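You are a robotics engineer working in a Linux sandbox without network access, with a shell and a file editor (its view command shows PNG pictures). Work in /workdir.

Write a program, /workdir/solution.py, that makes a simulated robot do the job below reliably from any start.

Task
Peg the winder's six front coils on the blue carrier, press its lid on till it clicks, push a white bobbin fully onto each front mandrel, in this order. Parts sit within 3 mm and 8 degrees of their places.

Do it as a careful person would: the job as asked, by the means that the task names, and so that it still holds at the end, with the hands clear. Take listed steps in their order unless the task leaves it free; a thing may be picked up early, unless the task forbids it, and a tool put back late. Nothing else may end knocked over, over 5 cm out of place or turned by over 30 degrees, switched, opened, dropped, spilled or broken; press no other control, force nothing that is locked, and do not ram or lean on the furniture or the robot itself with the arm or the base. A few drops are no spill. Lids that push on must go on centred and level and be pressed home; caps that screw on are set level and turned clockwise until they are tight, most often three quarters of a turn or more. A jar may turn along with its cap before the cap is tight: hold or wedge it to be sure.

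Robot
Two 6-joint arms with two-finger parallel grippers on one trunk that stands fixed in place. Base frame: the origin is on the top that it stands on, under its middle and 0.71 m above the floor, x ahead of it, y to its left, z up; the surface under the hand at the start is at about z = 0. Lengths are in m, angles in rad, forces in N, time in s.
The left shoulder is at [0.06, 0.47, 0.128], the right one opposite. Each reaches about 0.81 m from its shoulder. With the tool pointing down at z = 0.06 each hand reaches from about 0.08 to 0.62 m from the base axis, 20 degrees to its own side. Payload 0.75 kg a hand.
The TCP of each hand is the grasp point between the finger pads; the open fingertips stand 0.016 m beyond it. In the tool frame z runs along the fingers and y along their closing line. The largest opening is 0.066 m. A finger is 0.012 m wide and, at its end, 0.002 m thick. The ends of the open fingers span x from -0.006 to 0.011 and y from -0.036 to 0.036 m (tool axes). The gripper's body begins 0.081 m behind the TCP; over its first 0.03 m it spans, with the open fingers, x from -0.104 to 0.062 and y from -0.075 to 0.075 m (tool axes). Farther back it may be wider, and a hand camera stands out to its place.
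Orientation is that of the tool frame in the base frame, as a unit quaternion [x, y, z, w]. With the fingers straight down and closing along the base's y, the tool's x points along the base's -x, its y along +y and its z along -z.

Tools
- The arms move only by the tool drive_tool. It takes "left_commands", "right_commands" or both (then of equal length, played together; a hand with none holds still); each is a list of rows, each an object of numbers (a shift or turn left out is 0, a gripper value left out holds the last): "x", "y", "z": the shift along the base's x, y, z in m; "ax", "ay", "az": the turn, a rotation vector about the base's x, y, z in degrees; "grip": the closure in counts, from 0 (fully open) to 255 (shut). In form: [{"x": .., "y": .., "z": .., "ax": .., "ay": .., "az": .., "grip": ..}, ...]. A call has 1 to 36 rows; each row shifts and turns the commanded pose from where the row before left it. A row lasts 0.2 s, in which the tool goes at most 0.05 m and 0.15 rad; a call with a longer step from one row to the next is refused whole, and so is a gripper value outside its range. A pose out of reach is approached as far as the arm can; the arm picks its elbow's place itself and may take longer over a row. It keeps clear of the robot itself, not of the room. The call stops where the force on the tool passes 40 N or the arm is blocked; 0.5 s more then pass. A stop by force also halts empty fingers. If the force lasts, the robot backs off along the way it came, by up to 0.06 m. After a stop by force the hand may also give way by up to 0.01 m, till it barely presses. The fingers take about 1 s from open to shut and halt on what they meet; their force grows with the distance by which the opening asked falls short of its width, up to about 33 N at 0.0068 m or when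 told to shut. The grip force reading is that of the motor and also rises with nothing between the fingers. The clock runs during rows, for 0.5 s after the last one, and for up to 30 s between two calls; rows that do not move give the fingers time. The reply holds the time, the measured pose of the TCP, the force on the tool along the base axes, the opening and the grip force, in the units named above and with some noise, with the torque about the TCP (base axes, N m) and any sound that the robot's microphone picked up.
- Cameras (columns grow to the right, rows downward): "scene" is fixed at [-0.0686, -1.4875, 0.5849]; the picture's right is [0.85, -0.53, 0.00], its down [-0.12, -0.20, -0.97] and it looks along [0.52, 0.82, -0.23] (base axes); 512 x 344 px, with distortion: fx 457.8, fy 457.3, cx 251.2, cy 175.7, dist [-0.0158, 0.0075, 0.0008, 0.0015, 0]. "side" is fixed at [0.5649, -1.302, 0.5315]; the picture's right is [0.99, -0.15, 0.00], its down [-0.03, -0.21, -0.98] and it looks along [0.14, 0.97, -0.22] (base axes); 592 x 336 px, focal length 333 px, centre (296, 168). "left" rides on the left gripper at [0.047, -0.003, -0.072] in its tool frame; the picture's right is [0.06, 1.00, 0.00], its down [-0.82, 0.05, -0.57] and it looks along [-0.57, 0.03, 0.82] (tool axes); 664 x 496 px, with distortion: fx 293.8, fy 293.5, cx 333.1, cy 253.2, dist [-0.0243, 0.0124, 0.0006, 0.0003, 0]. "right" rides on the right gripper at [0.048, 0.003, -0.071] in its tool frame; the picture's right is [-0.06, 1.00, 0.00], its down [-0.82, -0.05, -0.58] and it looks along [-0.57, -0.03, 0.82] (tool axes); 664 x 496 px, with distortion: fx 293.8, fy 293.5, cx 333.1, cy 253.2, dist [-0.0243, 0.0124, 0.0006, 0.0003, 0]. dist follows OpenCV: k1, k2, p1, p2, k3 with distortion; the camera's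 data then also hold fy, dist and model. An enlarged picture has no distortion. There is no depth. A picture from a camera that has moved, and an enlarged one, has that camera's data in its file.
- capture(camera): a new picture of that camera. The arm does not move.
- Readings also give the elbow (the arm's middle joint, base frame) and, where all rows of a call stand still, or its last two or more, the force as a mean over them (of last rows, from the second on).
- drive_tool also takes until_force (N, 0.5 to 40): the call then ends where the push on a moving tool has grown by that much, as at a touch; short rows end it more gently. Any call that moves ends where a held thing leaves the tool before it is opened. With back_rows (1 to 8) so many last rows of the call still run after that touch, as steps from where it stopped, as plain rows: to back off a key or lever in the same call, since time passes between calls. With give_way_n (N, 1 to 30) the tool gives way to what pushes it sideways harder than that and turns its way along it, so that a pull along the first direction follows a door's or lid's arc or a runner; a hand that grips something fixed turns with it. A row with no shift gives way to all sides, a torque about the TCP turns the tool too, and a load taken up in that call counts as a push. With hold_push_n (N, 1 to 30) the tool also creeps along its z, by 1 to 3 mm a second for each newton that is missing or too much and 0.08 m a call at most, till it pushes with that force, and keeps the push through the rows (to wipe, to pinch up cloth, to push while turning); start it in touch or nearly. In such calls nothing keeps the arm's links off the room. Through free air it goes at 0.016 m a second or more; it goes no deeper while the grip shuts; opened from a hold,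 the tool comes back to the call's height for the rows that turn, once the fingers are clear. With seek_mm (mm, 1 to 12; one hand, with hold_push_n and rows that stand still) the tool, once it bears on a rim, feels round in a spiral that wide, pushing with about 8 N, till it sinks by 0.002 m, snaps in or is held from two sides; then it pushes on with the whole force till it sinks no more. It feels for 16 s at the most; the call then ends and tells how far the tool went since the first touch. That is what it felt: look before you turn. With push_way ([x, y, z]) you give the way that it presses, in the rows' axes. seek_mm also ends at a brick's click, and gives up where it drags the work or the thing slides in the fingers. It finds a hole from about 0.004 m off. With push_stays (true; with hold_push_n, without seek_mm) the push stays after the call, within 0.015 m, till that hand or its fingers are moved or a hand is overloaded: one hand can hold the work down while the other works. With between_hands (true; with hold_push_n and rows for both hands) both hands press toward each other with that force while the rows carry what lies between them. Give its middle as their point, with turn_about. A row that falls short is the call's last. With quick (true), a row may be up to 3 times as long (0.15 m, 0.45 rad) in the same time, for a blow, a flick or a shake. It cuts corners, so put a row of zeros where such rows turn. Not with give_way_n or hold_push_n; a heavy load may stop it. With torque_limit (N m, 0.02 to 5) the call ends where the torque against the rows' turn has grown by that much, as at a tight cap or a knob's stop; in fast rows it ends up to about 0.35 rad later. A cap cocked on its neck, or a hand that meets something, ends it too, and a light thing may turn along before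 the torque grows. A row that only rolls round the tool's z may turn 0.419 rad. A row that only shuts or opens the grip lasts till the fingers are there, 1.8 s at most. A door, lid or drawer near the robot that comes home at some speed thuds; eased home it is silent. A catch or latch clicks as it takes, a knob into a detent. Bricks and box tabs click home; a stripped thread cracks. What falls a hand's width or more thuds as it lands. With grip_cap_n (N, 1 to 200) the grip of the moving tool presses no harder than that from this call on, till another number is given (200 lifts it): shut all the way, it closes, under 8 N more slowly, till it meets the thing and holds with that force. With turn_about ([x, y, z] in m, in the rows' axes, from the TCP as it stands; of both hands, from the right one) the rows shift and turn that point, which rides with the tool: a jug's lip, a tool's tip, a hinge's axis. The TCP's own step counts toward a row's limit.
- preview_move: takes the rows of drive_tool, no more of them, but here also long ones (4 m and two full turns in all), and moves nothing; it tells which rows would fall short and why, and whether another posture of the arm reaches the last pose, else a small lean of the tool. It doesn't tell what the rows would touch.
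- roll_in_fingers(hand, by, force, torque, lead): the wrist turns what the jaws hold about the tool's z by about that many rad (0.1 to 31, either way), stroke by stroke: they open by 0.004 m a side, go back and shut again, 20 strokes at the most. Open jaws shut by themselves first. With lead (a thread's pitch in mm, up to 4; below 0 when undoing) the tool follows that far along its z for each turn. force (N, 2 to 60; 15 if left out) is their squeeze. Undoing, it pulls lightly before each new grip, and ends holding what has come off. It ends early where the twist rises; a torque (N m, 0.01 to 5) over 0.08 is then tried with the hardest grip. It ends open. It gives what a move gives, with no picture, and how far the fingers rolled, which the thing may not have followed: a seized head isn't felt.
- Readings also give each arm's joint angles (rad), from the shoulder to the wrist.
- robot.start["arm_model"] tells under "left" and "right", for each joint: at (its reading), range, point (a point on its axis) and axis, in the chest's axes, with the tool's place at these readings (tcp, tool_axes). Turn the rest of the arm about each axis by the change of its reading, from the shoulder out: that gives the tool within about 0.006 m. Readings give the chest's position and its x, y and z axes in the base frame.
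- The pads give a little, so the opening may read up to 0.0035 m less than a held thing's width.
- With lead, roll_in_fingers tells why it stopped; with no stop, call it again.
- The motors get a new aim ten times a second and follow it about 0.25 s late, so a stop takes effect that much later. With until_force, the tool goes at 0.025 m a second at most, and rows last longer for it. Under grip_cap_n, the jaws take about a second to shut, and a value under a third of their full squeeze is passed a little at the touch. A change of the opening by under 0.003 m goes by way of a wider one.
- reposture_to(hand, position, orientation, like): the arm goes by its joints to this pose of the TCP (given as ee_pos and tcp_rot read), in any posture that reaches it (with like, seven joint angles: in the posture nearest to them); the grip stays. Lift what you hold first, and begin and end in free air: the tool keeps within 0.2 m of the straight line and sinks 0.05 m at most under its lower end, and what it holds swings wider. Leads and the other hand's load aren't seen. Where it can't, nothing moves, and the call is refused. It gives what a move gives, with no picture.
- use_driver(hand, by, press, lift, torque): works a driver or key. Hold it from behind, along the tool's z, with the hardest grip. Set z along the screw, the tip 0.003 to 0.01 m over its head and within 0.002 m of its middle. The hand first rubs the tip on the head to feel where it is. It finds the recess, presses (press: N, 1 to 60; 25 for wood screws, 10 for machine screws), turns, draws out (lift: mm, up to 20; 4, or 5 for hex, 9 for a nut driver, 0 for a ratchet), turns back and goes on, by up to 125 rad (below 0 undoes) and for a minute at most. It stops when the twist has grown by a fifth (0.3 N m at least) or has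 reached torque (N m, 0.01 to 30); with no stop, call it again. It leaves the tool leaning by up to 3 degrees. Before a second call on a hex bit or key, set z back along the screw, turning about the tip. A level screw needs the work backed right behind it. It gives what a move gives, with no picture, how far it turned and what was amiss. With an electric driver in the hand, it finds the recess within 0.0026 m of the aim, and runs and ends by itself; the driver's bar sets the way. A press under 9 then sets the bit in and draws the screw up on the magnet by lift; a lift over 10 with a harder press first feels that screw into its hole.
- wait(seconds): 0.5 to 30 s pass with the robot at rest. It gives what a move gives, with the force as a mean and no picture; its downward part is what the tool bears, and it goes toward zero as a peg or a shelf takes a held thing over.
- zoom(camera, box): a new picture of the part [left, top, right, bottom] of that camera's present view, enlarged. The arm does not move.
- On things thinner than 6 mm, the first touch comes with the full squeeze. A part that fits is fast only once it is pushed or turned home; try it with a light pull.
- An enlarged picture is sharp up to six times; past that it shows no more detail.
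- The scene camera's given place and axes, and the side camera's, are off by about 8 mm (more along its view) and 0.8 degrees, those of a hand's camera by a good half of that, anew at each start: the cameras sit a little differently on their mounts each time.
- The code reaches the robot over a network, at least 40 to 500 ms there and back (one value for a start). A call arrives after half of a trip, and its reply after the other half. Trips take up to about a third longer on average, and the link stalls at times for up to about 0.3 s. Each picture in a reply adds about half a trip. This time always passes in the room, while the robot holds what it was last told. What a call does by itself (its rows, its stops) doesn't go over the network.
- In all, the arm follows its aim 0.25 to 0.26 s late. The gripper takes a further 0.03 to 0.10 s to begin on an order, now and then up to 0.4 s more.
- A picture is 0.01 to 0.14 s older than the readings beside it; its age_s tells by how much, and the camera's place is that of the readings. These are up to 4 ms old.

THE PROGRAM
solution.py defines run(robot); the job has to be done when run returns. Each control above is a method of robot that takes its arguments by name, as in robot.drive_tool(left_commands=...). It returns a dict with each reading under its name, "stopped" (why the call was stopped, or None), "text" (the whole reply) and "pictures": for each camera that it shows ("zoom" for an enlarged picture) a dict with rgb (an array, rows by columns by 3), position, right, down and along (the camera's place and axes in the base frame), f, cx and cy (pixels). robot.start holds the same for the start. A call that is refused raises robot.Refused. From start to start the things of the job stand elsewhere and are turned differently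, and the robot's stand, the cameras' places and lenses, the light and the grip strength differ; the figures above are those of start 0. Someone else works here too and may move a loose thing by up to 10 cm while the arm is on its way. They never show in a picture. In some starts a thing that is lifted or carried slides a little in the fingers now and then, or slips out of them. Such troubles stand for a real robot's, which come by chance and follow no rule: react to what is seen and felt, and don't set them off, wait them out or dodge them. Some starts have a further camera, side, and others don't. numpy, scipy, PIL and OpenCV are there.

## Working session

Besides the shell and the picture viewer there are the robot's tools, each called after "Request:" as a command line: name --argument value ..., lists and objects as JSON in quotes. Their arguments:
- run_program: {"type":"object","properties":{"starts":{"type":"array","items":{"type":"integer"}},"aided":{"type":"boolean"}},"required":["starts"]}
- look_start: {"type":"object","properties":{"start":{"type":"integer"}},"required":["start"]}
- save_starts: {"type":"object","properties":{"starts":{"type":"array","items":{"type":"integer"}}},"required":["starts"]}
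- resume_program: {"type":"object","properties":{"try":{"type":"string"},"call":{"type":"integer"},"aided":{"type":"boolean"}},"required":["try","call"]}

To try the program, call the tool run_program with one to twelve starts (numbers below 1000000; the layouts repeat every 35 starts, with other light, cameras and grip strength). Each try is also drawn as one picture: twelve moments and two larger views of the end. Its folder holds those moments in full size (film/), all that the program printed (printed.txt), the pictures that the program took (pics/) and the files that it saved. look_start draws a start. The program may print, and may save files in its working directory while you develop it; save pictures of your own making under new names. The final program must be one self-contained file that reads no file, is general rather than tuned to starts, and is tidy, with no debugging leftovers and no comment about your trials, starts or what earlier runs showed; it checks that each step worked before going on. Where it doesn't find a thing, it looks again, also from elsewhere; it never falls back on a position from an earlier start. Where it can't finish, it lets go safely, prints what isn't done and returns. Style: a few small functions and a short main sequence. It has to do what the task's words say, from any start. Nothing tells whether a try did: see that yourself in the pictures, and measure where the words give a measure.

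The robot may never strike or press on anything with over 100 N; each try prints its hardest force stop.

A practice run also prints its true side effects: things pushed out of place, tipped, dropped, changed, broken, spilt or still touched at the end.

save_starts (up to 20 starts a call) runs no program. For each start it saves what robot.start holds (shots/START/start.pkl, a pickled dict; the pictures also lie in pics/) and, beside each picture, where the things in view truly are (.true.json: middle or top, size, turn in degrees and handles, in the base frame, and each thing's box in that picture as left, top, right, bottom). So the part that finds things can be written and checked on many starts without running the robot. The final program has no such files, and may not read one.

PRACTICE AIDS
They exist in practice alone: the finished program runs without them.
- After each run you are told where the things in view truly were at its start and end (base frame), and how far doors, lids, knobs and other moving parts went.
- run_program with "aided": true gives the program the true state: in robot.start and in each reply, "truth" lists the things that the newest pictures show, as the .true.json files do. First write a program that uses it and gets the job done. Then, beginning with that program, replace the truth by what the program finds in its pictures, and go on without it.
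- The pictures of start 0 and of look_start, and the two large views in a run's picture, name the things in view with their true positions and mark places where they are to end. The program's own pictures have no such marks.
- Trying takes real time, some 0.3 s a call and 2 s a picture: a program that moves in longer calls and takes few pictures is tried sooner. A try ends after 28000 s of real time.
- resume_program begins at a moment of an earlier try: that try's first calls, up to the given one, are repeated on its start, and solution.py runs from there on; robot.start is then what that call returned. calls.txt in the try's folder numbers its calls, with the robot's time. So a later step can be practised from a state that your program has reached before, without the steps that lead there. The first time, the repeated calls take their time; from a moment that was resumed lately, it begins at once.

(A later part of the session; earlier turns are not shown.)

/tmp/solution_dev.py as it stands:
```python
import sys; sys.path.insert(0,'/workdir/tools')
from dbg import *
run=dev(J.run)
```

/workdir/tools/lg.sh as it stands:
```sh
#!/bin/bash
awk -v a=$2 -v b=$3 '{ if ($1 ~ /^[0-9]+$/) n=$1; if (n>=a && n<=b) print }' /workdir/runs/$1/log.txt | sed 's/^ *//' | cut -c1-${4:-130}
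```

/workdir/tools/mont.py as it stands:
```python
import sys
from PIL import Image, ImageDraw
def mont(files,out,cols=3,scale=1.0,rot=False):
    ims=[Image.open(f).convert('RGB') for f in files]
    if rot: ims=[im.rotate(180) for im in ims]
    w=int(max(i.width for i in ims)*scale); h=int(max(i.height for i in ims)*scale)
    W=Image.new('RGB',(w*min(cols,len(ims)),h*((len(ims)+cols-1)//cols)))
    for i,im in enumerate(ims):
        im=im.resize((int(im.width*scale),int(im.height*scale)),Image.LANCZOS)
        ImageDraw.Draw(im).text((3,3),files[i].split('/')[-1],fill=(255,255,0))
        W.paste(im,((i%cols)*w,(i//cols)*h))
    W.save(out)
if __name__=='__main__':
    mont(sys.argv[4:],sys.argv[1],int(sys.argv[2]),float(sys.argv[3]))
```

Request:
run_program --starts '[19]' --aided true

```text
start 19: the program ran to its end; ended at 992 s after 630 calls; force stops 0; side effects: none; picture: runs/028_start19/film.png
truly, at the start (base frame, m): blue coil carrier middle [0.258, 0.093, 0.013], turned -67.0 degrees; wound coil middle [0.448, 0.124, 0.227], turned -90.0 degrees; wound coil middle [0.448, 0.024, 0.227], turned -90.0 degrees; wound coil middle [0.448, -0.076, 0.227], turned -90.0 degrees; wound coil middle [0.448, -0.176, 0.227], turned -90.0 degrees; wound coil middle [0.448, -0.276, 0.227], turned -90.0 degrees; wound coil middle [0.448, -0.376, 0.227], turned -90.0 degrees; clear carrier lid middle [0.276, -0.078, 0.024], turned -84.0 degrees; wound coil middle [0.685, 0.024, 0.297], turned -90.0 degrees; wound coil middle [0.685, -0.076, 0.297], turned -90.0 degrees; wound coil middle [0.685, -0.176, 0.297], turned -90.0 degrees; wound coil middle [0.685, -0.276, 0.297], turned -90.0 degrees; wound coil middle [0.685, -0.376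, 0.297], turned -90.0 degrees; white bobbin middle [0.261, -0.318, 0.019], turned 17.0 degrees; white bobbin middle [0.26, -0.376, 0.019], turned -76.0 degrees; white bobbin middle [0.271, -0.419, 0.019], turned -76.0 degrees
truly, at the end (base frame, m): blue coil carrier middle [0.258, 0.093, 0.013], turned -67.0 degrees; wound coil middle [0.448, 0.124, 0.227], turned -90.0 degrees; wound coil middle [0.448, 0.024, 0.227], turned -90.0 degrees; wound coil middle [0.448, -0.076, 0.227], turned -90.0 degrees; wound coil middle [0.448, -0.176, 0.227], turned -90.0 degrees; wound coil middle [0.448, -0.276, 0.227], turned -90.0 degrees; wound coil middle [0.448, -0.376, 0.227], turned -90.0 degrees; clear carrier lid middle [0.276, -0.078, 0.024], turned -84.0 degrees; wound coil middle [0.685, 0.024, 0.297], turned -90.0 degrees; wound coil middle [0.685, -0.076, 0.297], turned -90.0 degrees; wound coil middle [0.685, -0.176, 0.297], turned -90.0 degrees; wound coil middle [0.685, -0.276, 0.297], turned -90.0 degrees; wound coil middle [0.685, -0.376, 0.297], turned -90.0 degrees; white bobbin middle [0.261, -0.318, 0.019], turned 17.0 degrees; white bobbin middle [0.26, -0.376, 0.019], turned -76.0 degrees; white bobbin middle [0.271, -0.419, 0.019], turned -76.0 degrees
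l 0.1 (0.008, 0.008, 0, 0.003) n 3.1 pre [ 0.34  0.19] drift [-0.78 -0.12] [ 0.36  0.36] end rms [ 0.89  0.41]
l 0.1 (0.008, 0.002, 0, 0.002) n 3.3 pre [ 0.43  0.45] drift [-0.18 -0.01] [ 0.64  0.54] end rms [ 0.62  0.45]
l 0.1 (0.012, 0.002, 2, 0.002) n 2.8 pre [ 0.26  0.33] drift [ 0.03 -0.05] [ 0.48  0.48] end rms [ 0.52  0.53]
l 0.05 (0.008, 0.008, 0, 0.003) n 2.1 pre [ 0.26  0.31] drift [ 0.32  0.37] [ 0.37  0.53] end rms [ 0.51  0.45]
l 0.05 (0.008, 0.002, 0, 0.002) n 2.1 pre [ 0.25  0.29] drift [ 0.33  0.05] [ 0.16  0.43] end rms [ 0.41  0.35]
l 0.05 (0.012, 0.002, 2, 0.002) n 2.3 pre [ 0.32  0.23] drift [ 0.32 -0.10] [ 0.20  0.37] end rms [ 0.49  0.41]
r -0.08 (0.008, 0.008, 0, 0.003) n 2.8 pre [ 0.35  0.26] drift [ 0.84 -0.19] [ 0.39  0.38] end rms [ 0.98  0.26]
r -0.08 (0.008, 0.002, 0, 0.002) n 1.7 pre [ 0.29  0.35] drift [-0.11 -0.33] [ 0.27  0.33] end rms [ 0.48  0.52]
r -0.08 (0.012, 0.002, 2, 0.002) n 2.2 pre [ 0.27  0.20] drift [-0.07  0.02] [ 0.61  0.22] end rms [ 0.59  0.37]
r -0.36 (0.008, 0.008, 0, 0.003) n 2.7 pre [ 0.19  0.25] drift [ 0.46  0.41] [ 0.61  0.35] end rms [ 0.90  0.39]
r -0.36 (0.008, 0.002, 0, 0.002) n 2.2 pre [ 0.23  0.23] drift [-0.01 -0.06] [ 0.42  0.31] end rms [ 0.43  0.38]
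r -0.36 (0.012, 0.002, 2, 0.002) n 1.9 pre [ 0.34  0.23] drift [-0.04  0.02] [ 0.33  0.28] end rms [ 0.53  0.44]
r 0.0 (0.008, 0.008, 0, 0.003) n 3.3 pre [ 0.41  0.21] drift [-0.12 -0.04] [ 0.47  0.36] end rms [ 0.67  0.38]
r 0.0 (0.008, 0.002, 0, 0.002) n 3.2 pre [ 0.24  0.31] drift [ 0.16  0.12] [ 0.31  0.46] end rms [ 0.40  0.59]
r 0.0 (0.012, 0.002, 2, 0.002) n 3.1 pre [ 0.32  0.37] drift [-0.10  0.38] [ 0.34  0.62] end rms [ 0.28  0.69]
```

```bash
cd /workdir; cp /tmp/solution_dev.py solution.py; grep -E "mandrel sh|part on" runs/024_start31/log.txt | sed 's/^ *//' | cut -c1-100 | tail -22; v=$(grep -h -E "mandrel sh" runs/024_start31/log.txt | awk '{print $2}' | sed -n '4p;5p;6p;7p;8p;9p'); f=""; for k in $v; do f="$f runs/024_start31/$k.jpg"; done; python3 tools/mont.py /tmp/m.png 3 0.6 $f
```

```text
part on [ 3.3  5.8 -8.9 -0.  -0.   0. ]
part on [ 4.4  6.3 -6.6  0.  -0.   0. ]
part on [ 3.4  5.8 -3.9 -0.  -0.   0. ]
part on [ 2.8  2.1 -0.6 -0.  -0.  -0. ]
look v076 mandrel sh 0.70 [ 0.7  0.6  0.3 -0.3  0.3 -0.1] at [387.9  67.2 235.7]
part on [-1.  -0.2  1.1 -0.  -0.  -0. ]
look v086 mandrel sh 0.70 [ 0.1  0.5  0.6 -0.3  1.7  0.1] at [387.1 -31.  236. ]
look v089 mandrel sh 0.71 [ 0.   0.   0.4 -0.5  1.5 -0. ] at [386.9 -31.2 235.8]
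part on [-0.8 -1.5  0.7 -0.  -0.  -0. ]
look v095 mandrel sh 0.64 [-3.1 -3.7  0.3  0.3 -1.8 -0. ] at [ 373.1 -101.6  240.8]
look v101 mandrel sh 0.61 [ 0.6  0.3  1.6 -0.5 -0.6 -0.3] at [374.4 -99.5 238.8]
part on [ 0.1  0.   1.2 -0.  -0.   0. ]
look v107 mandrel sh 0.70 [-1.2 -0.9 -0.2  0.2  0.  -0.1] at [ 375.4 -198.5  237.3]
part on [-1.1  1.1  0.6 -0.  -0.   0. ]
look v114 mandrel sh 0.70 [-1.1 -1.   0.1 -0.1  0.  -0.2] at [ 378.5 -298.7  237. ]
part on [-1.7 -0.   0.5 -0.   0.   0. ]
look v122 mandrel sh 0.53 [-3.3 -1.8 -2.4 -2.1  0.2  1. ] at [ 379.9 -403.2  235.6]
look v125 mandrel sh 0.46 [-3.  -2.3  3.6 -1.4  1.   0.6] at [ 385.8 -403.7  235.2]
look v128 mandrel sh 0.47 [-2.2 -1.8  0.2 -2.1  1.4  0.8] at [ 382.5 -403.2  234.4]
look v131 mandrel sh 0.36 [-1.2 -3.2  0.7  1.8  0.2 -2. ] at [ 382.9 -404.6  233.4]
look v134 mandrel sh 0.35 [-3.   3.6 -1.3 -1.7 -1.5 -1. ] at [ 380.9 -397.8  235.3]
look v137 mandrel sh 0.49 [-2.7 -2.6  4.4 -2.   2.1  0.4] at [ 386.6 -403.9  234.9]
```

View /tmp/m.png

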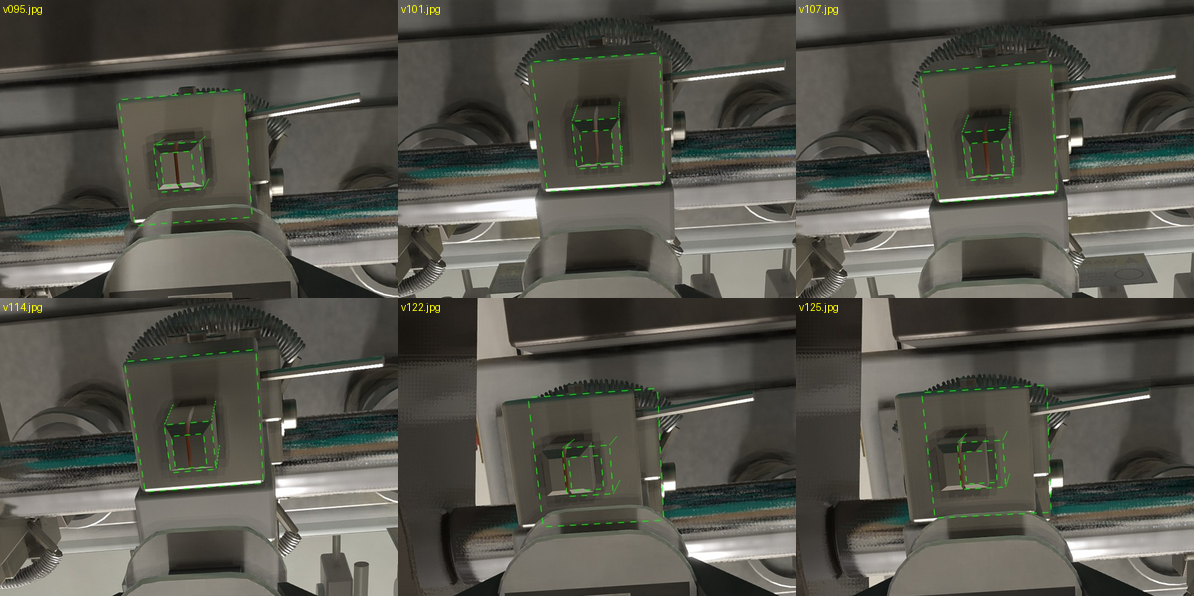

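```bash
cd /workdir; tools/lg.sh 024_start1 523 594 105 | grep -v -E "^>|approach|face" | awk 'NR>1 && !(/slide r/ && NR%3)'; echo; tools/lg.sh 024_start15 303 362 125 | grep -v -E "^>|approach|face|touch|let_go"
```

```text
look v093 mandrel sh 0.66 [ 1.4  1.1 -1.2 -0.9  1.2 -0.3] at [ 392.7 -184.6  224.9]
531 mount_bobbin r t 753.3 [ 375.8 -184.6  230.1] F [-1.4 -2.9  0.9] w 23.1 22.1  
534 slide r t 757.0 [ 380.4 -184.2  229.4] F [-16.5  -5.6   0.1] w 23.2 22.2  
537 slide r t 759.9 [ 382.9 -184.2  227.9] F [-21.2  -8.4   0.7] w 22.8 22.3  
540 slide r t 763.6 [ 384.7 -184.3  227.8] F [-5.5 -3.9  0.6] w 22.7 22.2  
slide -> 0.0084
541 let_go r t 765.6 [ 384.1 -184.   228. ] F [0.2 0.  1.5] w 34.7 0.1  
542 let_go r t 767.6 [ 350.6 -185.5  235.7] F [ 2.5  3.8 -1.4] w 34.7 0.0  
look v094 coil sh 0.82 [ 1.6 -0.1 -5.2  2.3 -2.7  0.2] at [ 384.6 -185.3  223.8]
part on [ 4.1  1.9 -9.5 -0.   0.   0. ]
545 press_bobbin r t 770.9 [ 317.7 -186.1  227.4] F [ 0.5 -0.2  0.2] w 12.0 0.0  
551 press_bobbin r t 779.4 [ 366.7 -182.   223.8] F [-1.7 -3.  -0.7] w 12.0 0.1  
553 slide r t 782.1 [ 368.8 -180.3  225. ] F [-14.3  -3.1   1.1] w 11.6 0.1  
556 slide r t 785.0 [ 370.6 -180.   224.9] F [-23.2  -9.    1.3] w 11.6 0.0  
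slide -> 0.0044
559 press_bobbin r t 789.5 [ 342.7 -182.6  225.8] F [ 1.7  2.7 -2.2] w 11.7 0.0  
!! TROUBLE at 559 in fit_bobbin : a bobbin did not go fully onto its mandrel | 
560  r t 790.7 [ 341.8 -183.8  224.9] F [1.7 2.8 0.3] w 34.8 0.1  
561  r t 792.7 [ 303.4 -183.   226.1] F [ 0.8  3.  -1.4] w 34.8 0.0  
look v095 coil sh 0.89 [-0.3 -0.4 -1.  -0.6 -2.3 -0.4] at [ 388.9 -185.5  225.8]
part on [ 2. -1. -5.  0.  0.  0.]
564 press_bobbin r t 796.3 [ 315.7 -184.5  228.4] F [-0.7  2.9 -1.1] w 11.9 0.0  
567 press_bobbin r t 800.6 [ 371.6 -184.6  226.2] F [-3.4 -3.4  1.4] w 12.1 0.6  
568 slide r t 801.5 [ 371.8 -184.3  226.2] F [-7.4 -5.8  1.2] w 12.4 1.6  
571 slide r t 805.2 [ 377.9 -184.5  226.8] F [-14.9  -3.2   0.6] w 12.0 0.2  
574 slide r t 808.2 [ 378.2 -184.   226.6] F [-28.   -8.1   0. ] w 13.1 2.6  
slide -> 0.0066
576 press_bobbin r t 811.7 [ 348.9 -187.7  228.4] F [ 1.2  3.5 -1.8] w 11.5 0.0  
!! TROUBLE at 576 in fit_bobbin : a bobbin did not go fully onto its mandrel | 
577  r t 812.9 [ 348.2 -188.5  229. ] F [ 0.9  1.5 -0.5] w 34.9 0.0  
578  r t 814.9 [ 308.7 -185.6  228.4] F [ 2.3  3.7 -1.7] w 34.9 0.1  
look v096 coil sh 0.84 [-0.9 -0.6  4.9 -0.  -0.4 -0.1] at [ 394.8 -185.7  226.4]
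part on [-0.5 -0.6  0.9  0.  -0.   0. ]
581 hover r t 820.9 [ 224.2 -384.   173.7] F [-1.7 -0.3 -2.2] w 44.9 0.2  
sightings [] tray 0.298
583 hover r t 823.1 [ 164.  -379.1  254. ] F [ 0.6 -0.3 -2.5] w 44.9 0.0  
sightings [(93, -532), (243, -435)] tray 0.292
look v097 coil sh 0.16 [  2.6 -13.5  -5.7  -1.6  -0.8 120.2] at [  99.2 -545.1   30.7]
look v098 coil sh 0.94 [ 0.2 -3.1  1.6 -0.4  1.2 -0.1] at [ 244.9 -438.2   23.4]
587 hover r t 826.9 [ 236.8 -434.1  167.2] F [0.4 1.5 1.8] w 44.9 0.1  
sightings [(216, -452), (230, -226), (250, -431)] tray 0.300
look v099 coil sh 0.83 [ 0.1 -2.   0.5 -2.5  1.8 -3.9] at [ 251.4 -433.    24.5]
lean 20
591 grab r t 830.6 [ 242.5 -445.6   69.2] F [ 0.9 -0.8  2.2] w 34.8 0.0  
look v100 coil sh 0.83 [-0.8  2.  -2.3 -0.1 -1.  -0.9] at [ 257.2 -433.9   27.7]
594 grab r t 834.6 [ 253.9 -436.4   32.6] F [-0.4 -0.6  2.3] w 34.8 0.0  

309  r t 436.4 [ 228.1 -377.8  186.2] F [2.8 2.1 1.4] w 62.0 0.0  
310  r t 438.4 [ 227.3 -380.8  225.7] F [-0.7  0.9 -2.4] w 62.0 0.1  
311 hover r t 439.5 [ 227.4 -377.5  170.1] F [ 0.2 -0.3  1.7] w 62.0 0.0  
sightings [(186, -364), (206, -404), (225, -445), (224, -346), (244, -386), (263, -426)] tray 0.298
look v060 coil sh 0.94 [ 1.8 -0.7 -0.5 -0.   2.3  0.8] at [ 262.1 -428.3   25.5]
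!! TROUBLE at 317 in lean_for : the bobbin lies out of reach | 
318  r t 442.9 [ 226.8 -377.5  167.8] F [ 0.8 -0.7  1.2] w 65.9 0.0  
319  r t 444.9 [ 226.3 -379.1  207.8] F [-0.8  0.3 -2.5] w 65.9 0.1  
320 hover r t 446.1 [ 227.2 -381.5  167. ] F [ 0.2 -0.1  1.9] w 65.9 0.0  
sightings [(186, -364), (206, -405), (225, -444), (224, -346), (244, -386), (263, -426)] tray 0.300
look v061 coil sh 0.96 [ 1.9 -1.  -0.4 -0.1  2.4  0.7] at [ 262.  -428.1   25.4]
lean 20
324 grab r t 449.4 [ 252.5 -431.1   71.2] F [ 0.1 -0.7  2.2] w 35.1 0.1  
look v062 coil sh 0.79 [ 5.4  5.5  0.7  0.7 -0.2 -0.2] at [ 259.5 -423.4   25.5]
332 grab r t 460.2 [ 258.5 -423.4   29. ] F [1.5 0.  1.9] w 35.1 0.2  
333 grab r t 461.4 [ 258.1 -423.3   28.5] F [-0.2  0.2  3.5] w 23.4 32.8  
334 lift r t 462.7 [ 258.8 -423.    44.3] F [ 0.2 -0.9 -2.5] w 23.4 33.3  
335 lift r t 464.3 [ 234.2 -422.5  105. ] F [-0.5 -1.  -2.7] w 23.4 33.3  
look v063 coil sh 0.78 [-0.8  0.4  0.1  0.2 -0.5 -0.7] at [ 236.  -421.5  102. ]
load [ -4.    0.3 -12.3   0.   19.3  -0.6]
337 hand_over_bobbin r t 467.0 [ 202.9 -421.9  136.6] F [-1.6 -1.3 -2.5] w 23.4 33.4  
338 put_down r t 470.8 [146.1 -78.7  45.3] F [0.5 0.9 0.7] w 23.4 33.2  
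339 put_down r t 471.9 [145.8 -79.   40.6] F [0.4 1.1 2.5] w 23.4 32.7  
340 put_down r t 475.3 [144.8 -76.9  21.1] F [-0.3 -0.5  2. ] w 23.4 33.3 stopped in row 13 (right hand): the force on the to
343 rest r t 482.8 [ 234.3 -363.   325.4] F [0.  0.9 1.6] w 35.4 0.0  
344 hover l t 486.6 [146.9 -28.6 159.4] F [-2.1  6.7 -1.8] w 34.9 0.0  
sightings [(143, -72), (186, 63), (354, 177), (385, -120)] tray 0.306
look v064 coil sh 0.80 [ 0.6 -3.2  5.7  0.6 -0.4  1.1] at [142.4 -76.2  19.3]
lean 0
348 grab l t 489.5 [144.  -76.5  67.4] F [ 0.  -1.   1.2] w 34.9 0.0  
look v065 coil sh 0.80 [ 3.3 -0.2 -0.5  0.  -0.1 -0.3] at [138.3 -75.1  19.4]
351 grab l t 493.5 [140.6 -74.7  22. ] F [ 1.1 -0.7  1.6] w 34.9 0.0  
352 grab l t 494.8 [140.5 -74.   20.4] F [0.5 1.8 2.9] w 22.3 32.9  
353 lift l t 496.4 [140.2 -75.3  39.6] F [-0.6 -0.6 -3. ] w 22.3 33.5  
354 lift l t 498.0 [140.2 -79.   99.8] F [ 0.1  0.2 -2.6] w 22.3 33.1  
look v066 coil sh 0.62 [-0.8  0.9  2.4 -0.1 -0.4 -0.2] at [138.7 -79.2  96.4]
look v067 coil sh 0.52 [-0.4  0.8  3.3 -0.  -3.9 -0.1] at [140.9 -79.4  96.2]
look v068 coil sh 0.52 [-5.2  1.3  6.8  0.3  1.8 -0.2] at [141.4 -79.1  94.1]
look v069 coil sh 0.33 [-0.   1.3  0.8 -0.1 -0.6 -0.2] at [143.8 -79.1  98.2]
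look v070 coil sh 0.31 [-5.   0.1 -3.4 -1.1  0.5 -0.6] at [135.  -79.9 104.4]
!! TROUBLE at 359 in regard_load : the bobbin sits badly in the fingers | 
360  l t 501.4 [140.2 -79.6 102.1] F [ 0.8 -0.2 -1.6] w 22.3 32.3  
361  l t 503.4 [139.7 -79.5 138.4] F [-1.7  9.7 -2.1] w 22.3 32.5  
look v071 coil sh 0.91 [-0.8  0.9  0.7 -0.4 -0.2 -0.4] at [138.2 -79.7 136.7]
load [ -0.9  -0.  -14.3  -0.   -0.1  -0.6]
```

```bash
cd /workdir; tools/lg.sh 024_start1 523 559 100 | grep -E "slide r|approach r|press_bobbin r|mount_bobbin r" | cut -c1-90; r=runs/024_start1; python3 tools/mont.py /tmp/m.png 3 0.6 $r/v094.jpg $r/v095.jpg $r/v096.jpg runs/024_start15/v066.jpg runs/024_start15/v071.jpg runs/024_start15/v062.jpg
```

```text
523 mount_bobbin r t 743.0 [ 359.5 -183.3  248.9] F [ 0.3  0.  -2.7] w 23.1 21.7  
525 approach r t 744.9 [ 369.9 -187.1  229.7] F [-0.9 -3.5 -0.3] w 23.1 21.3  
526 approach r t 746.3 [ 368.8 -182.6  229.9] F [-1.4 -2.4 -0.6] w 23.1 22.2  
527 approach r t 747.7 [ 370.5 -185.   231.6] F [-1.3 -3.   0.2] w 23.1 22.1  
528 approach r t 749.0 [ 369.1 -183.6  230.4] F [-1.5 -3.3  0.5] w 23.1 21.5  
529 approach r t 750.5 [ 369.4 -184.1  230.5] F [-2.3 -2.4  0. ] w 23.1 22.0  
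530 approach r t 751.9 [ 369.  -185.6  229.9] F [-2.  -2.5 -0.5] w 23.1 22.0  
531 mount_bobbin r t 753.3 [ 375.8 -184.6  230.1] F [-1.4 -2.9  0.9] w 23.1 22.1  
532 slide r t 754.2 [ 377.7 -184.5  230. ] F [-4.5 -4.1  0.1] w 23.1 21.7  
533 slide r t 756.0 [ 379.7 -184.2  230. ] F [-13.4  -3.    0.7] w 22.8 22.1  
534 slide r t 757.0 [ 380.4 -184.2  229.4] F [-16.5  -5.6   0.1] w 23.2 22.2  
535 slide r t 757.9 [ 382.3 -184.2  228. ] F [-16.1  -5.    0.7] w 22.8 22.0  
536 slide r t 758.9 [ 382.7 -184.1  227.9] F [-19.1  -5.6  -0.3] w 22.8 22.2  
537 slide r t 759.9 [ 382.9 -184.2  227.9] F [-21.2  -8.4   0.7] w 22.8 22.3  
538 slide r t 760.9 [ 383.7 -184.   227.9] F [-25.8  -9.6   0.8] w 22.8 21.9  
539 slide r t 761.8 [ 384.2 -184.1  227.8] F [-28.6 -11.9   2.2] w 22.7 22.1  
540 slide r t 763.6 [ 384.7 -184.3  227.8] F [-5.5 -3.9  0.6] w 22.7 22.2  
> press_bobbin r call 544
545 press_bobbin r t 770.9 [ 317.7 -186.1  227.4] F [ 0.5 -0.2  0.2] w 12.0 0.0  
546 approach r t 772.5 [ 363.8 -178.9  223.5] F [-1.7 -2.5  1.2] w 12.0 0.0  
547 approach r t 773.9 [ 362.9 -182.5  225.4] F [-1.5 -3.1  0.6] w 12.0 0.0  
548 approach r t 775.5 [ 362.5 -180.5  223.6] F [-1.7 -2.6  0.4] w 12.0 0.0  
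549 approach r t 776.8 [ 364.3 -182.1  221.7] F [-1.7 -2.9  0.4] w 12.0 0.1  
550 approach r t 778.2 [ 362.7 -182.5  223.1] F [-1.2 -2.8  0.7] w 12.0 0.0  
551 press_bobbin r t 779.4 [ 366.7 -182.   223.8] F [-1.7 -3.  -0.7] w 12.0 0.1  
552 slide r t 780.3 [ 367.9 -181.2  223.8] F [-3.6 -4.3  1.2] w 11.7 0.1  
553 slide r t 782.1 [ 368.8 -180.3  225. ] F [-14.3  -3.1   1.1] w 11.6 0.1  
554 slide r t 783.1 [ 369.3 -180.2  224.8] F [-18.2  -4.4   1.8] w 11.6 0.1  
555 slide r t 784.0 [ 369.7 -180.3  224.4] F [-19.9  -5.3   0.9] w 11.6 0.1  
556 slide r t 785.0 [ 370.6 -180.   224.9] F [-23.2  -9.    1.3] w 11.6 0.0  
557 slide r t 786.0 [ 371.1 -179.9  224.9] F [-26.6 -10.7   2.3] w 11.6 0.1  
558 slide r t 787.8 [ 371.5 -180.1  225. ] F [-5.7 -2.6  0.5] w 11.1 0.1  
559 press_bobbin r t 789.5 [ 342.7 -182.6  225.8] F [ 1.7  2.7 -2.2] w 11.7 0.0  
```

View /tmp/m.png

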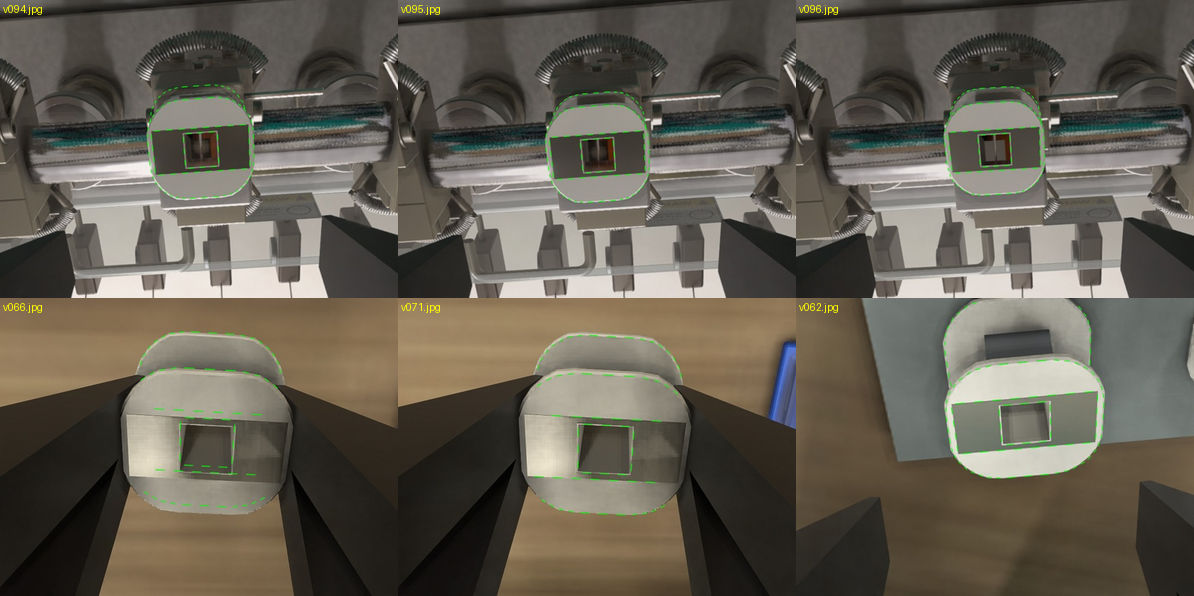

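```bash
cd /workdir; wc -l src/*.py tools/*; cat src/hand.py
```

```text
    219 src/geo.py
    218 src/hand.py
    410 src/job.py
     84 src/models.py
      0 tools/__pycache__
     41 tools/ba.py
     50 tools/dbg.py
     35 tools/dev.py
     40 tools/exp.py
     51 tools/kin.py
      2 tools/lg.sh
     16 tools/lm.py
     14 tools/mont.py
     22 tools/mounts.py
     23 tools/pegs.py
      6 tools/pick.py
     16 tools/plot.py
     44 tools/rec.py
      3 tools/tr.sh
   1294 total
from models import *


# ---------------------------------------------------------------- an arm with its gripper and camera

JOINTS = [0, 1, 3, 4, 5, 6]
STIFFNESS = np.array([72, 150, 170, 60, 110, 10])
WAIST_TORQUE = 4.3
TIPS = pose((0.0025, 0, 0.016))
STILL = np.zeros(6)


class Trouble(Exception):
    """A step did not work out."""


def twist(A, B):
    """Shift and turn from A to B, in the base's axes."""
    return np.r_[B[:3, 3] - A[:3, 3], turn_of(B[:3, :3] @ A[:3, :3].T)]


def as_row(step):
    return dict(zip(("x", "y", "z", "ax", "ay", "az"), map(float, np.r_[step[:3], step[3:] / DEG])))


def camera_pose(picture):
    u, _, v = np.linalg.svd(np.c_[picture["right"], picture["down"], picture["along"]])
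    return pose(picture["position"], u @ v)


class Hand:
    """Its pose is that of the point between the fingertips; its load is the pose of the held thing from there."""

    def __init__(self, robot, name):
        self.robot, self.name, self.side = robot, name, 1 if name == "left" else -1
        self.model = robot.start["arm_model"][name]
        self.lean, self.slack, self.heard = np.eye(3), STILL, ""
        self.holds, self.load = None, None
        self.note(robot.start)
        self.mount = inv(self.tcp) @ camera_pose(robot.start["pictures"][name])
        self.eye = inv(TIPS) @ self.mount

    def note(self, reply):
        value = lambda key: np.array(reply[f"{self.name}_{key}"], float)
        self.tcp = pose(value("ee_pos"), Rotation.from_quat(value("tcp_rot")).as_matrix())
        self.angles, self.force = value("joint angles")[JOINTS], value("wrist_force")
        self.width, self.stopped = float(value("width")), reply["stopped"]
        self.heard += reply["text"]

    @property
    def pose(self):
        read = self.tcp @ TIPS
        return pose(read[:3, 3], self.lean @ read[:3, :3])

    @property
    def camera(self):
        return self.pose @ self.eye

    @property
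    def held(self):
        return self.pose @ self.load

    def tcp_for(self, target):
        return pose(target[:3, 3], self.lean.T @ target[:3, :3]) @ inv(TIPS)

    def kinematics(self, angles):
        """The TCP's pose at these joint angles, and the Jacobian."""
        T, axes = np.eye(4), []
        for k, angle in zip(JOINTS, angles):
            point, axis = apply(T, self.model["point"][k]), T[:3, :3] @ unit(np.array(self.model["axis"][k]))
            rot = turn(axis * (angle - self.model["at"][k]))
            T = pose(point - rot @ point, rot) @ T
            axes.append((point, axis))
        T = T @ pose(self.model["tcp"])
        return T, np.array([np.r_[np.cross(axis, T[:3, 3] - point), axis] for point, axis in axes]).T

    def reaches(self, target):
        rows = [as_row(twist(self.tcp, self.tcp_for(target)))]
        return "fall short" not in self.robot.preview_move(**{f"{self.name}_commands": rows})["text"]

    def drive(self, steps, grip=None, **options):
        rows = [as_row(step) for step in steps]
        if grip is not None:
            rows[0]["grip"] = float(np.clip(255 * (1 - grip / 0.066), 0, 255))
        self.note(self.robot.drive_tool(**{f"{self.name}_commands": rows}, **options))
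        if self.stopped:
            self.slack = STILL

    def grip(self, width):
        self.drive([STILL], grip=width)

    def move(self, ways, stride, **options):
        """Straight moves, one after the other. Joints that turn back are led through their friction's dead band."""
        steps, angles = [], self.angles
        for way in ways:
            count = int(max(np.linalg.norm(way[:3]) / stride, np.linalg.norm(way[3:]) / 0.11)) + 1
            for _ in range(count):
                J = self.kinematics(angles)[1]
                change, band = in_joints(J, way / count), dead_band(J)
                lead = J @ (band * (np.clip(self.slack + change * count / 3e-3, -1, 1) - self.slack))
                lead /= max(1, np.linalg.norm(lead[:3]) / 0.018, np.linalg.norm(lead[3:]) / 0.038)
                self.slack = self.slack + in_joints(J, lead) / band
                steps.append(way / count + lead)
                angles = angles + change
        for first in range(0, len(steps), 36):
            self.drive(steps[first:first + 36], **options)
            if self.stopped:
                break

    def travel(self, *targets, stride=0.03, **options):
        stops = [self.tcp] + [self.tcp_for(target) for target in targets]
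        self.move([twist(a, b) for a, b in zip(stops, stops[1:])], stride, **options)
        if self.stopped:
            raise Trouble(f"the {self.name} hand was stopped on its way")

    def push(self, way, stride=0.003, **options):
        """Shift the command. Returns how far the hand followed."""
        start = self.tcp[:3, 3]
        self.move([np.r_[way, 0, 0, 0]], stride, **options)
        return (self.tcp[:3, 3] - start) @ unit(way)

    def approach(self, target, axis, within=0.7 * MM, tries=6):
        """Run up to the target along the axis till the reading is on it, so that no joint has to turn back later."""
        J = self.kinematics(self.angles)[1]
        joints = in_joints(J, np.r_[axis * 0.008, 0, 0, 0])
        run = J @ (np.sign(joints) * np.maximum(np.abs(joints), 0.008))
        run[:3] += axis * max(0.008 - run[:3] @ axis, 0)
        for k in range(tries):
            self.move([twist(self.tcp, self.tcp_for(target)) * (1 if k < 2 else 0.7) - run, STILL, run], 0.02)
            miss = twist(self.pose, target)
            beside = np.linalg.norm(np.cross(miss[:3], axis))
            if beside < within and abs(miss[:3] @ axis) < 1.5 * MM and np.linalg.norm(miss[3:]) < 1.2 * DEG:
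                break

    def spring(self, force):
        """How far the command must lead the soft arm to press with that force. The weak waist is spared."""
        here, J = self.kinematics(self.angles)
        waist = J[:3, 0] @ force
        force = force + EY * (np.clip(waist, -WAIST_TORQUE, WAIST_TORQUE) - waist) / J[1, 0]
        return twist(here, self.kinematics(self.angles + J[:3].T @ force / STIFFNESS)[0])

    def slide(self, axis, length, force, most):
        """Force a tight thing along the axis, by that length or till the most force fails. Returns how far it went."""
        start, lead, sent = self.tcp[:3, 3], self.spring(force), 0.002
        done = lambda: (self.tcp[:3, 3] - start) @ axis
        self.push(axis * sent)
        self.drive([lead / 4] * 4 + [STILL])
        limit = most
        while done() < length and sent < length + 0.03 and -self.force @ axis < limit and not self.stopped:
            sent += 0.002
            limit = most + 6 * (self.push(axis * 0.002) > 0.6 * MM)
        went = done()
        if went < length and not self.stopped:
            self.drive([(np.r_[axis * (went - sent), 0, 0, 0] - lead) / 4] * 4 + [STILL])
        return went

    def view(self, middle=None, span=0.0):
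        """A picture of the hand's camera; with a middle, enlarged to about that span (m) around it."""
        if middle is None:
            picture = self.robot.capture(camera=self.name)["pictures"][self.name]
        else:
            lens, seen = self.robot.start["pictures"][self.name], apply(inv(self.camera), middle)
            size = np.array(lens["rgb"].shape[1::-1])
            half = size / 2 * np.clip(span * lens["f"] / seen[2] / size[1], 0.17, 0.95)
            spot = np.clip(seen[:2] / seen[2] * lens["f"] + (lens["cx"], lens["cy"]), half, size - half)
            box = [int(v) for v in np.r_[spot - half, spot + half]]
            picture = self.robot.zoom(camera=self.name, box=box)["pictures"]["zoom"]
        self.tcp = camera_pose(picture) @ inv(self.mount)
        view = View(picture)
        view.blockers = [(finger_blocks(self.width), inv(self.eye))]
        return view

    def find_fingers(self):
        """Learn where the camera sits, as seen from the fingertips. Returns the share of their edges that showed."""
        view, shape, guess = self.view(self.pose[:3, 3], 0.065), finger_shape(self.width), inv(self.eye)
        view.blockers = []
        guesses = [pose(guess[:3, 3] * k, guess[:3, :3]) for k in np.arange(0.86, 1.15, 0.015)]
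        fits = [view.fit(shape, T, np.r_[[0.01] * 3, [0.004] * 3]) for T in view.search(shape, guesses, 0.015)]
        T, share = max(fits, key=lambda fit: fit[1])
        self.eye = inv(T)
        return share

    def locate(self, view, shape, guess, radius, spins):
        """The pose of a shape near its guessed pose, and the share of its edges that showed."""
        T = inv(self.camera) @ guess
        steps = int(min(radius / T[2, 3], 0.3) / 0.04)
        guesses = [spun(pose(T[:3, 3] * (1 + 0.04 * k), T[:3, :3]), a * DEG)
                   for k in range(-steps, steps + 1) for a in spins]
        doubt = np.r_[[0.01] * 3, [3 * DEG] * 2, 5 * DEG]
        fits = [view.fit(shape, T, doubt) for T in view.search(shape, guesses, radius, shrink=3)]
        T, share = max(fits, key=lambda fit: fit[1], default=(T, 0))
        return self.camera @ T, share

    def look(self, kind, guess, radius, spins=(0,), least=0.55):
        """The pose of a thing within the radius of its guessed pose."""
        view = self.view(guess[:3, 3], kind.span + 2 * radius)
        if self.holds not in (None, kind):
            view.blockers.append((self.holds.shape, inv(self.eye) @ self.load))
        found, share = self.locate(view, kind.shape, guess, radius, spins)
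        if share < least:
            raise Trouble(f"the {kind.name} was not seen where it was expected")
        return found

    def level(self, seen, axes=None):
        """Correct the hand's lean so that the seen thing stands upright, or gets these axes. Returns its pose."""
        fix = turn(np.cross(seen[:3, 2], -EZ)) if axes is None else axes @ seen[:3, :3].T
        self.lean, tips = fix @ self.lean, self.pose[:3, 3]
        return pose(tips - fix @ tips, fix) @ seen


def in_joints(J, step):
    return np.linalg.solve(J.T @ J + 1e-5 * np.eye(6), J.T @ step)


def dead_band(J):
    """How far each joint trails its command. The shoulder's friction grows with the arm's reach."""
    lever = abs(J[2, 1] - 0.12 * np.cross(J[3:, 1], J[3:, 5])[2])
    return np.array([4.7, 28 * lever + 0.1, 8.5, 3, 2.7, 5.5]) * 1e-3wc: tools/__pycache__: Is a directory
```

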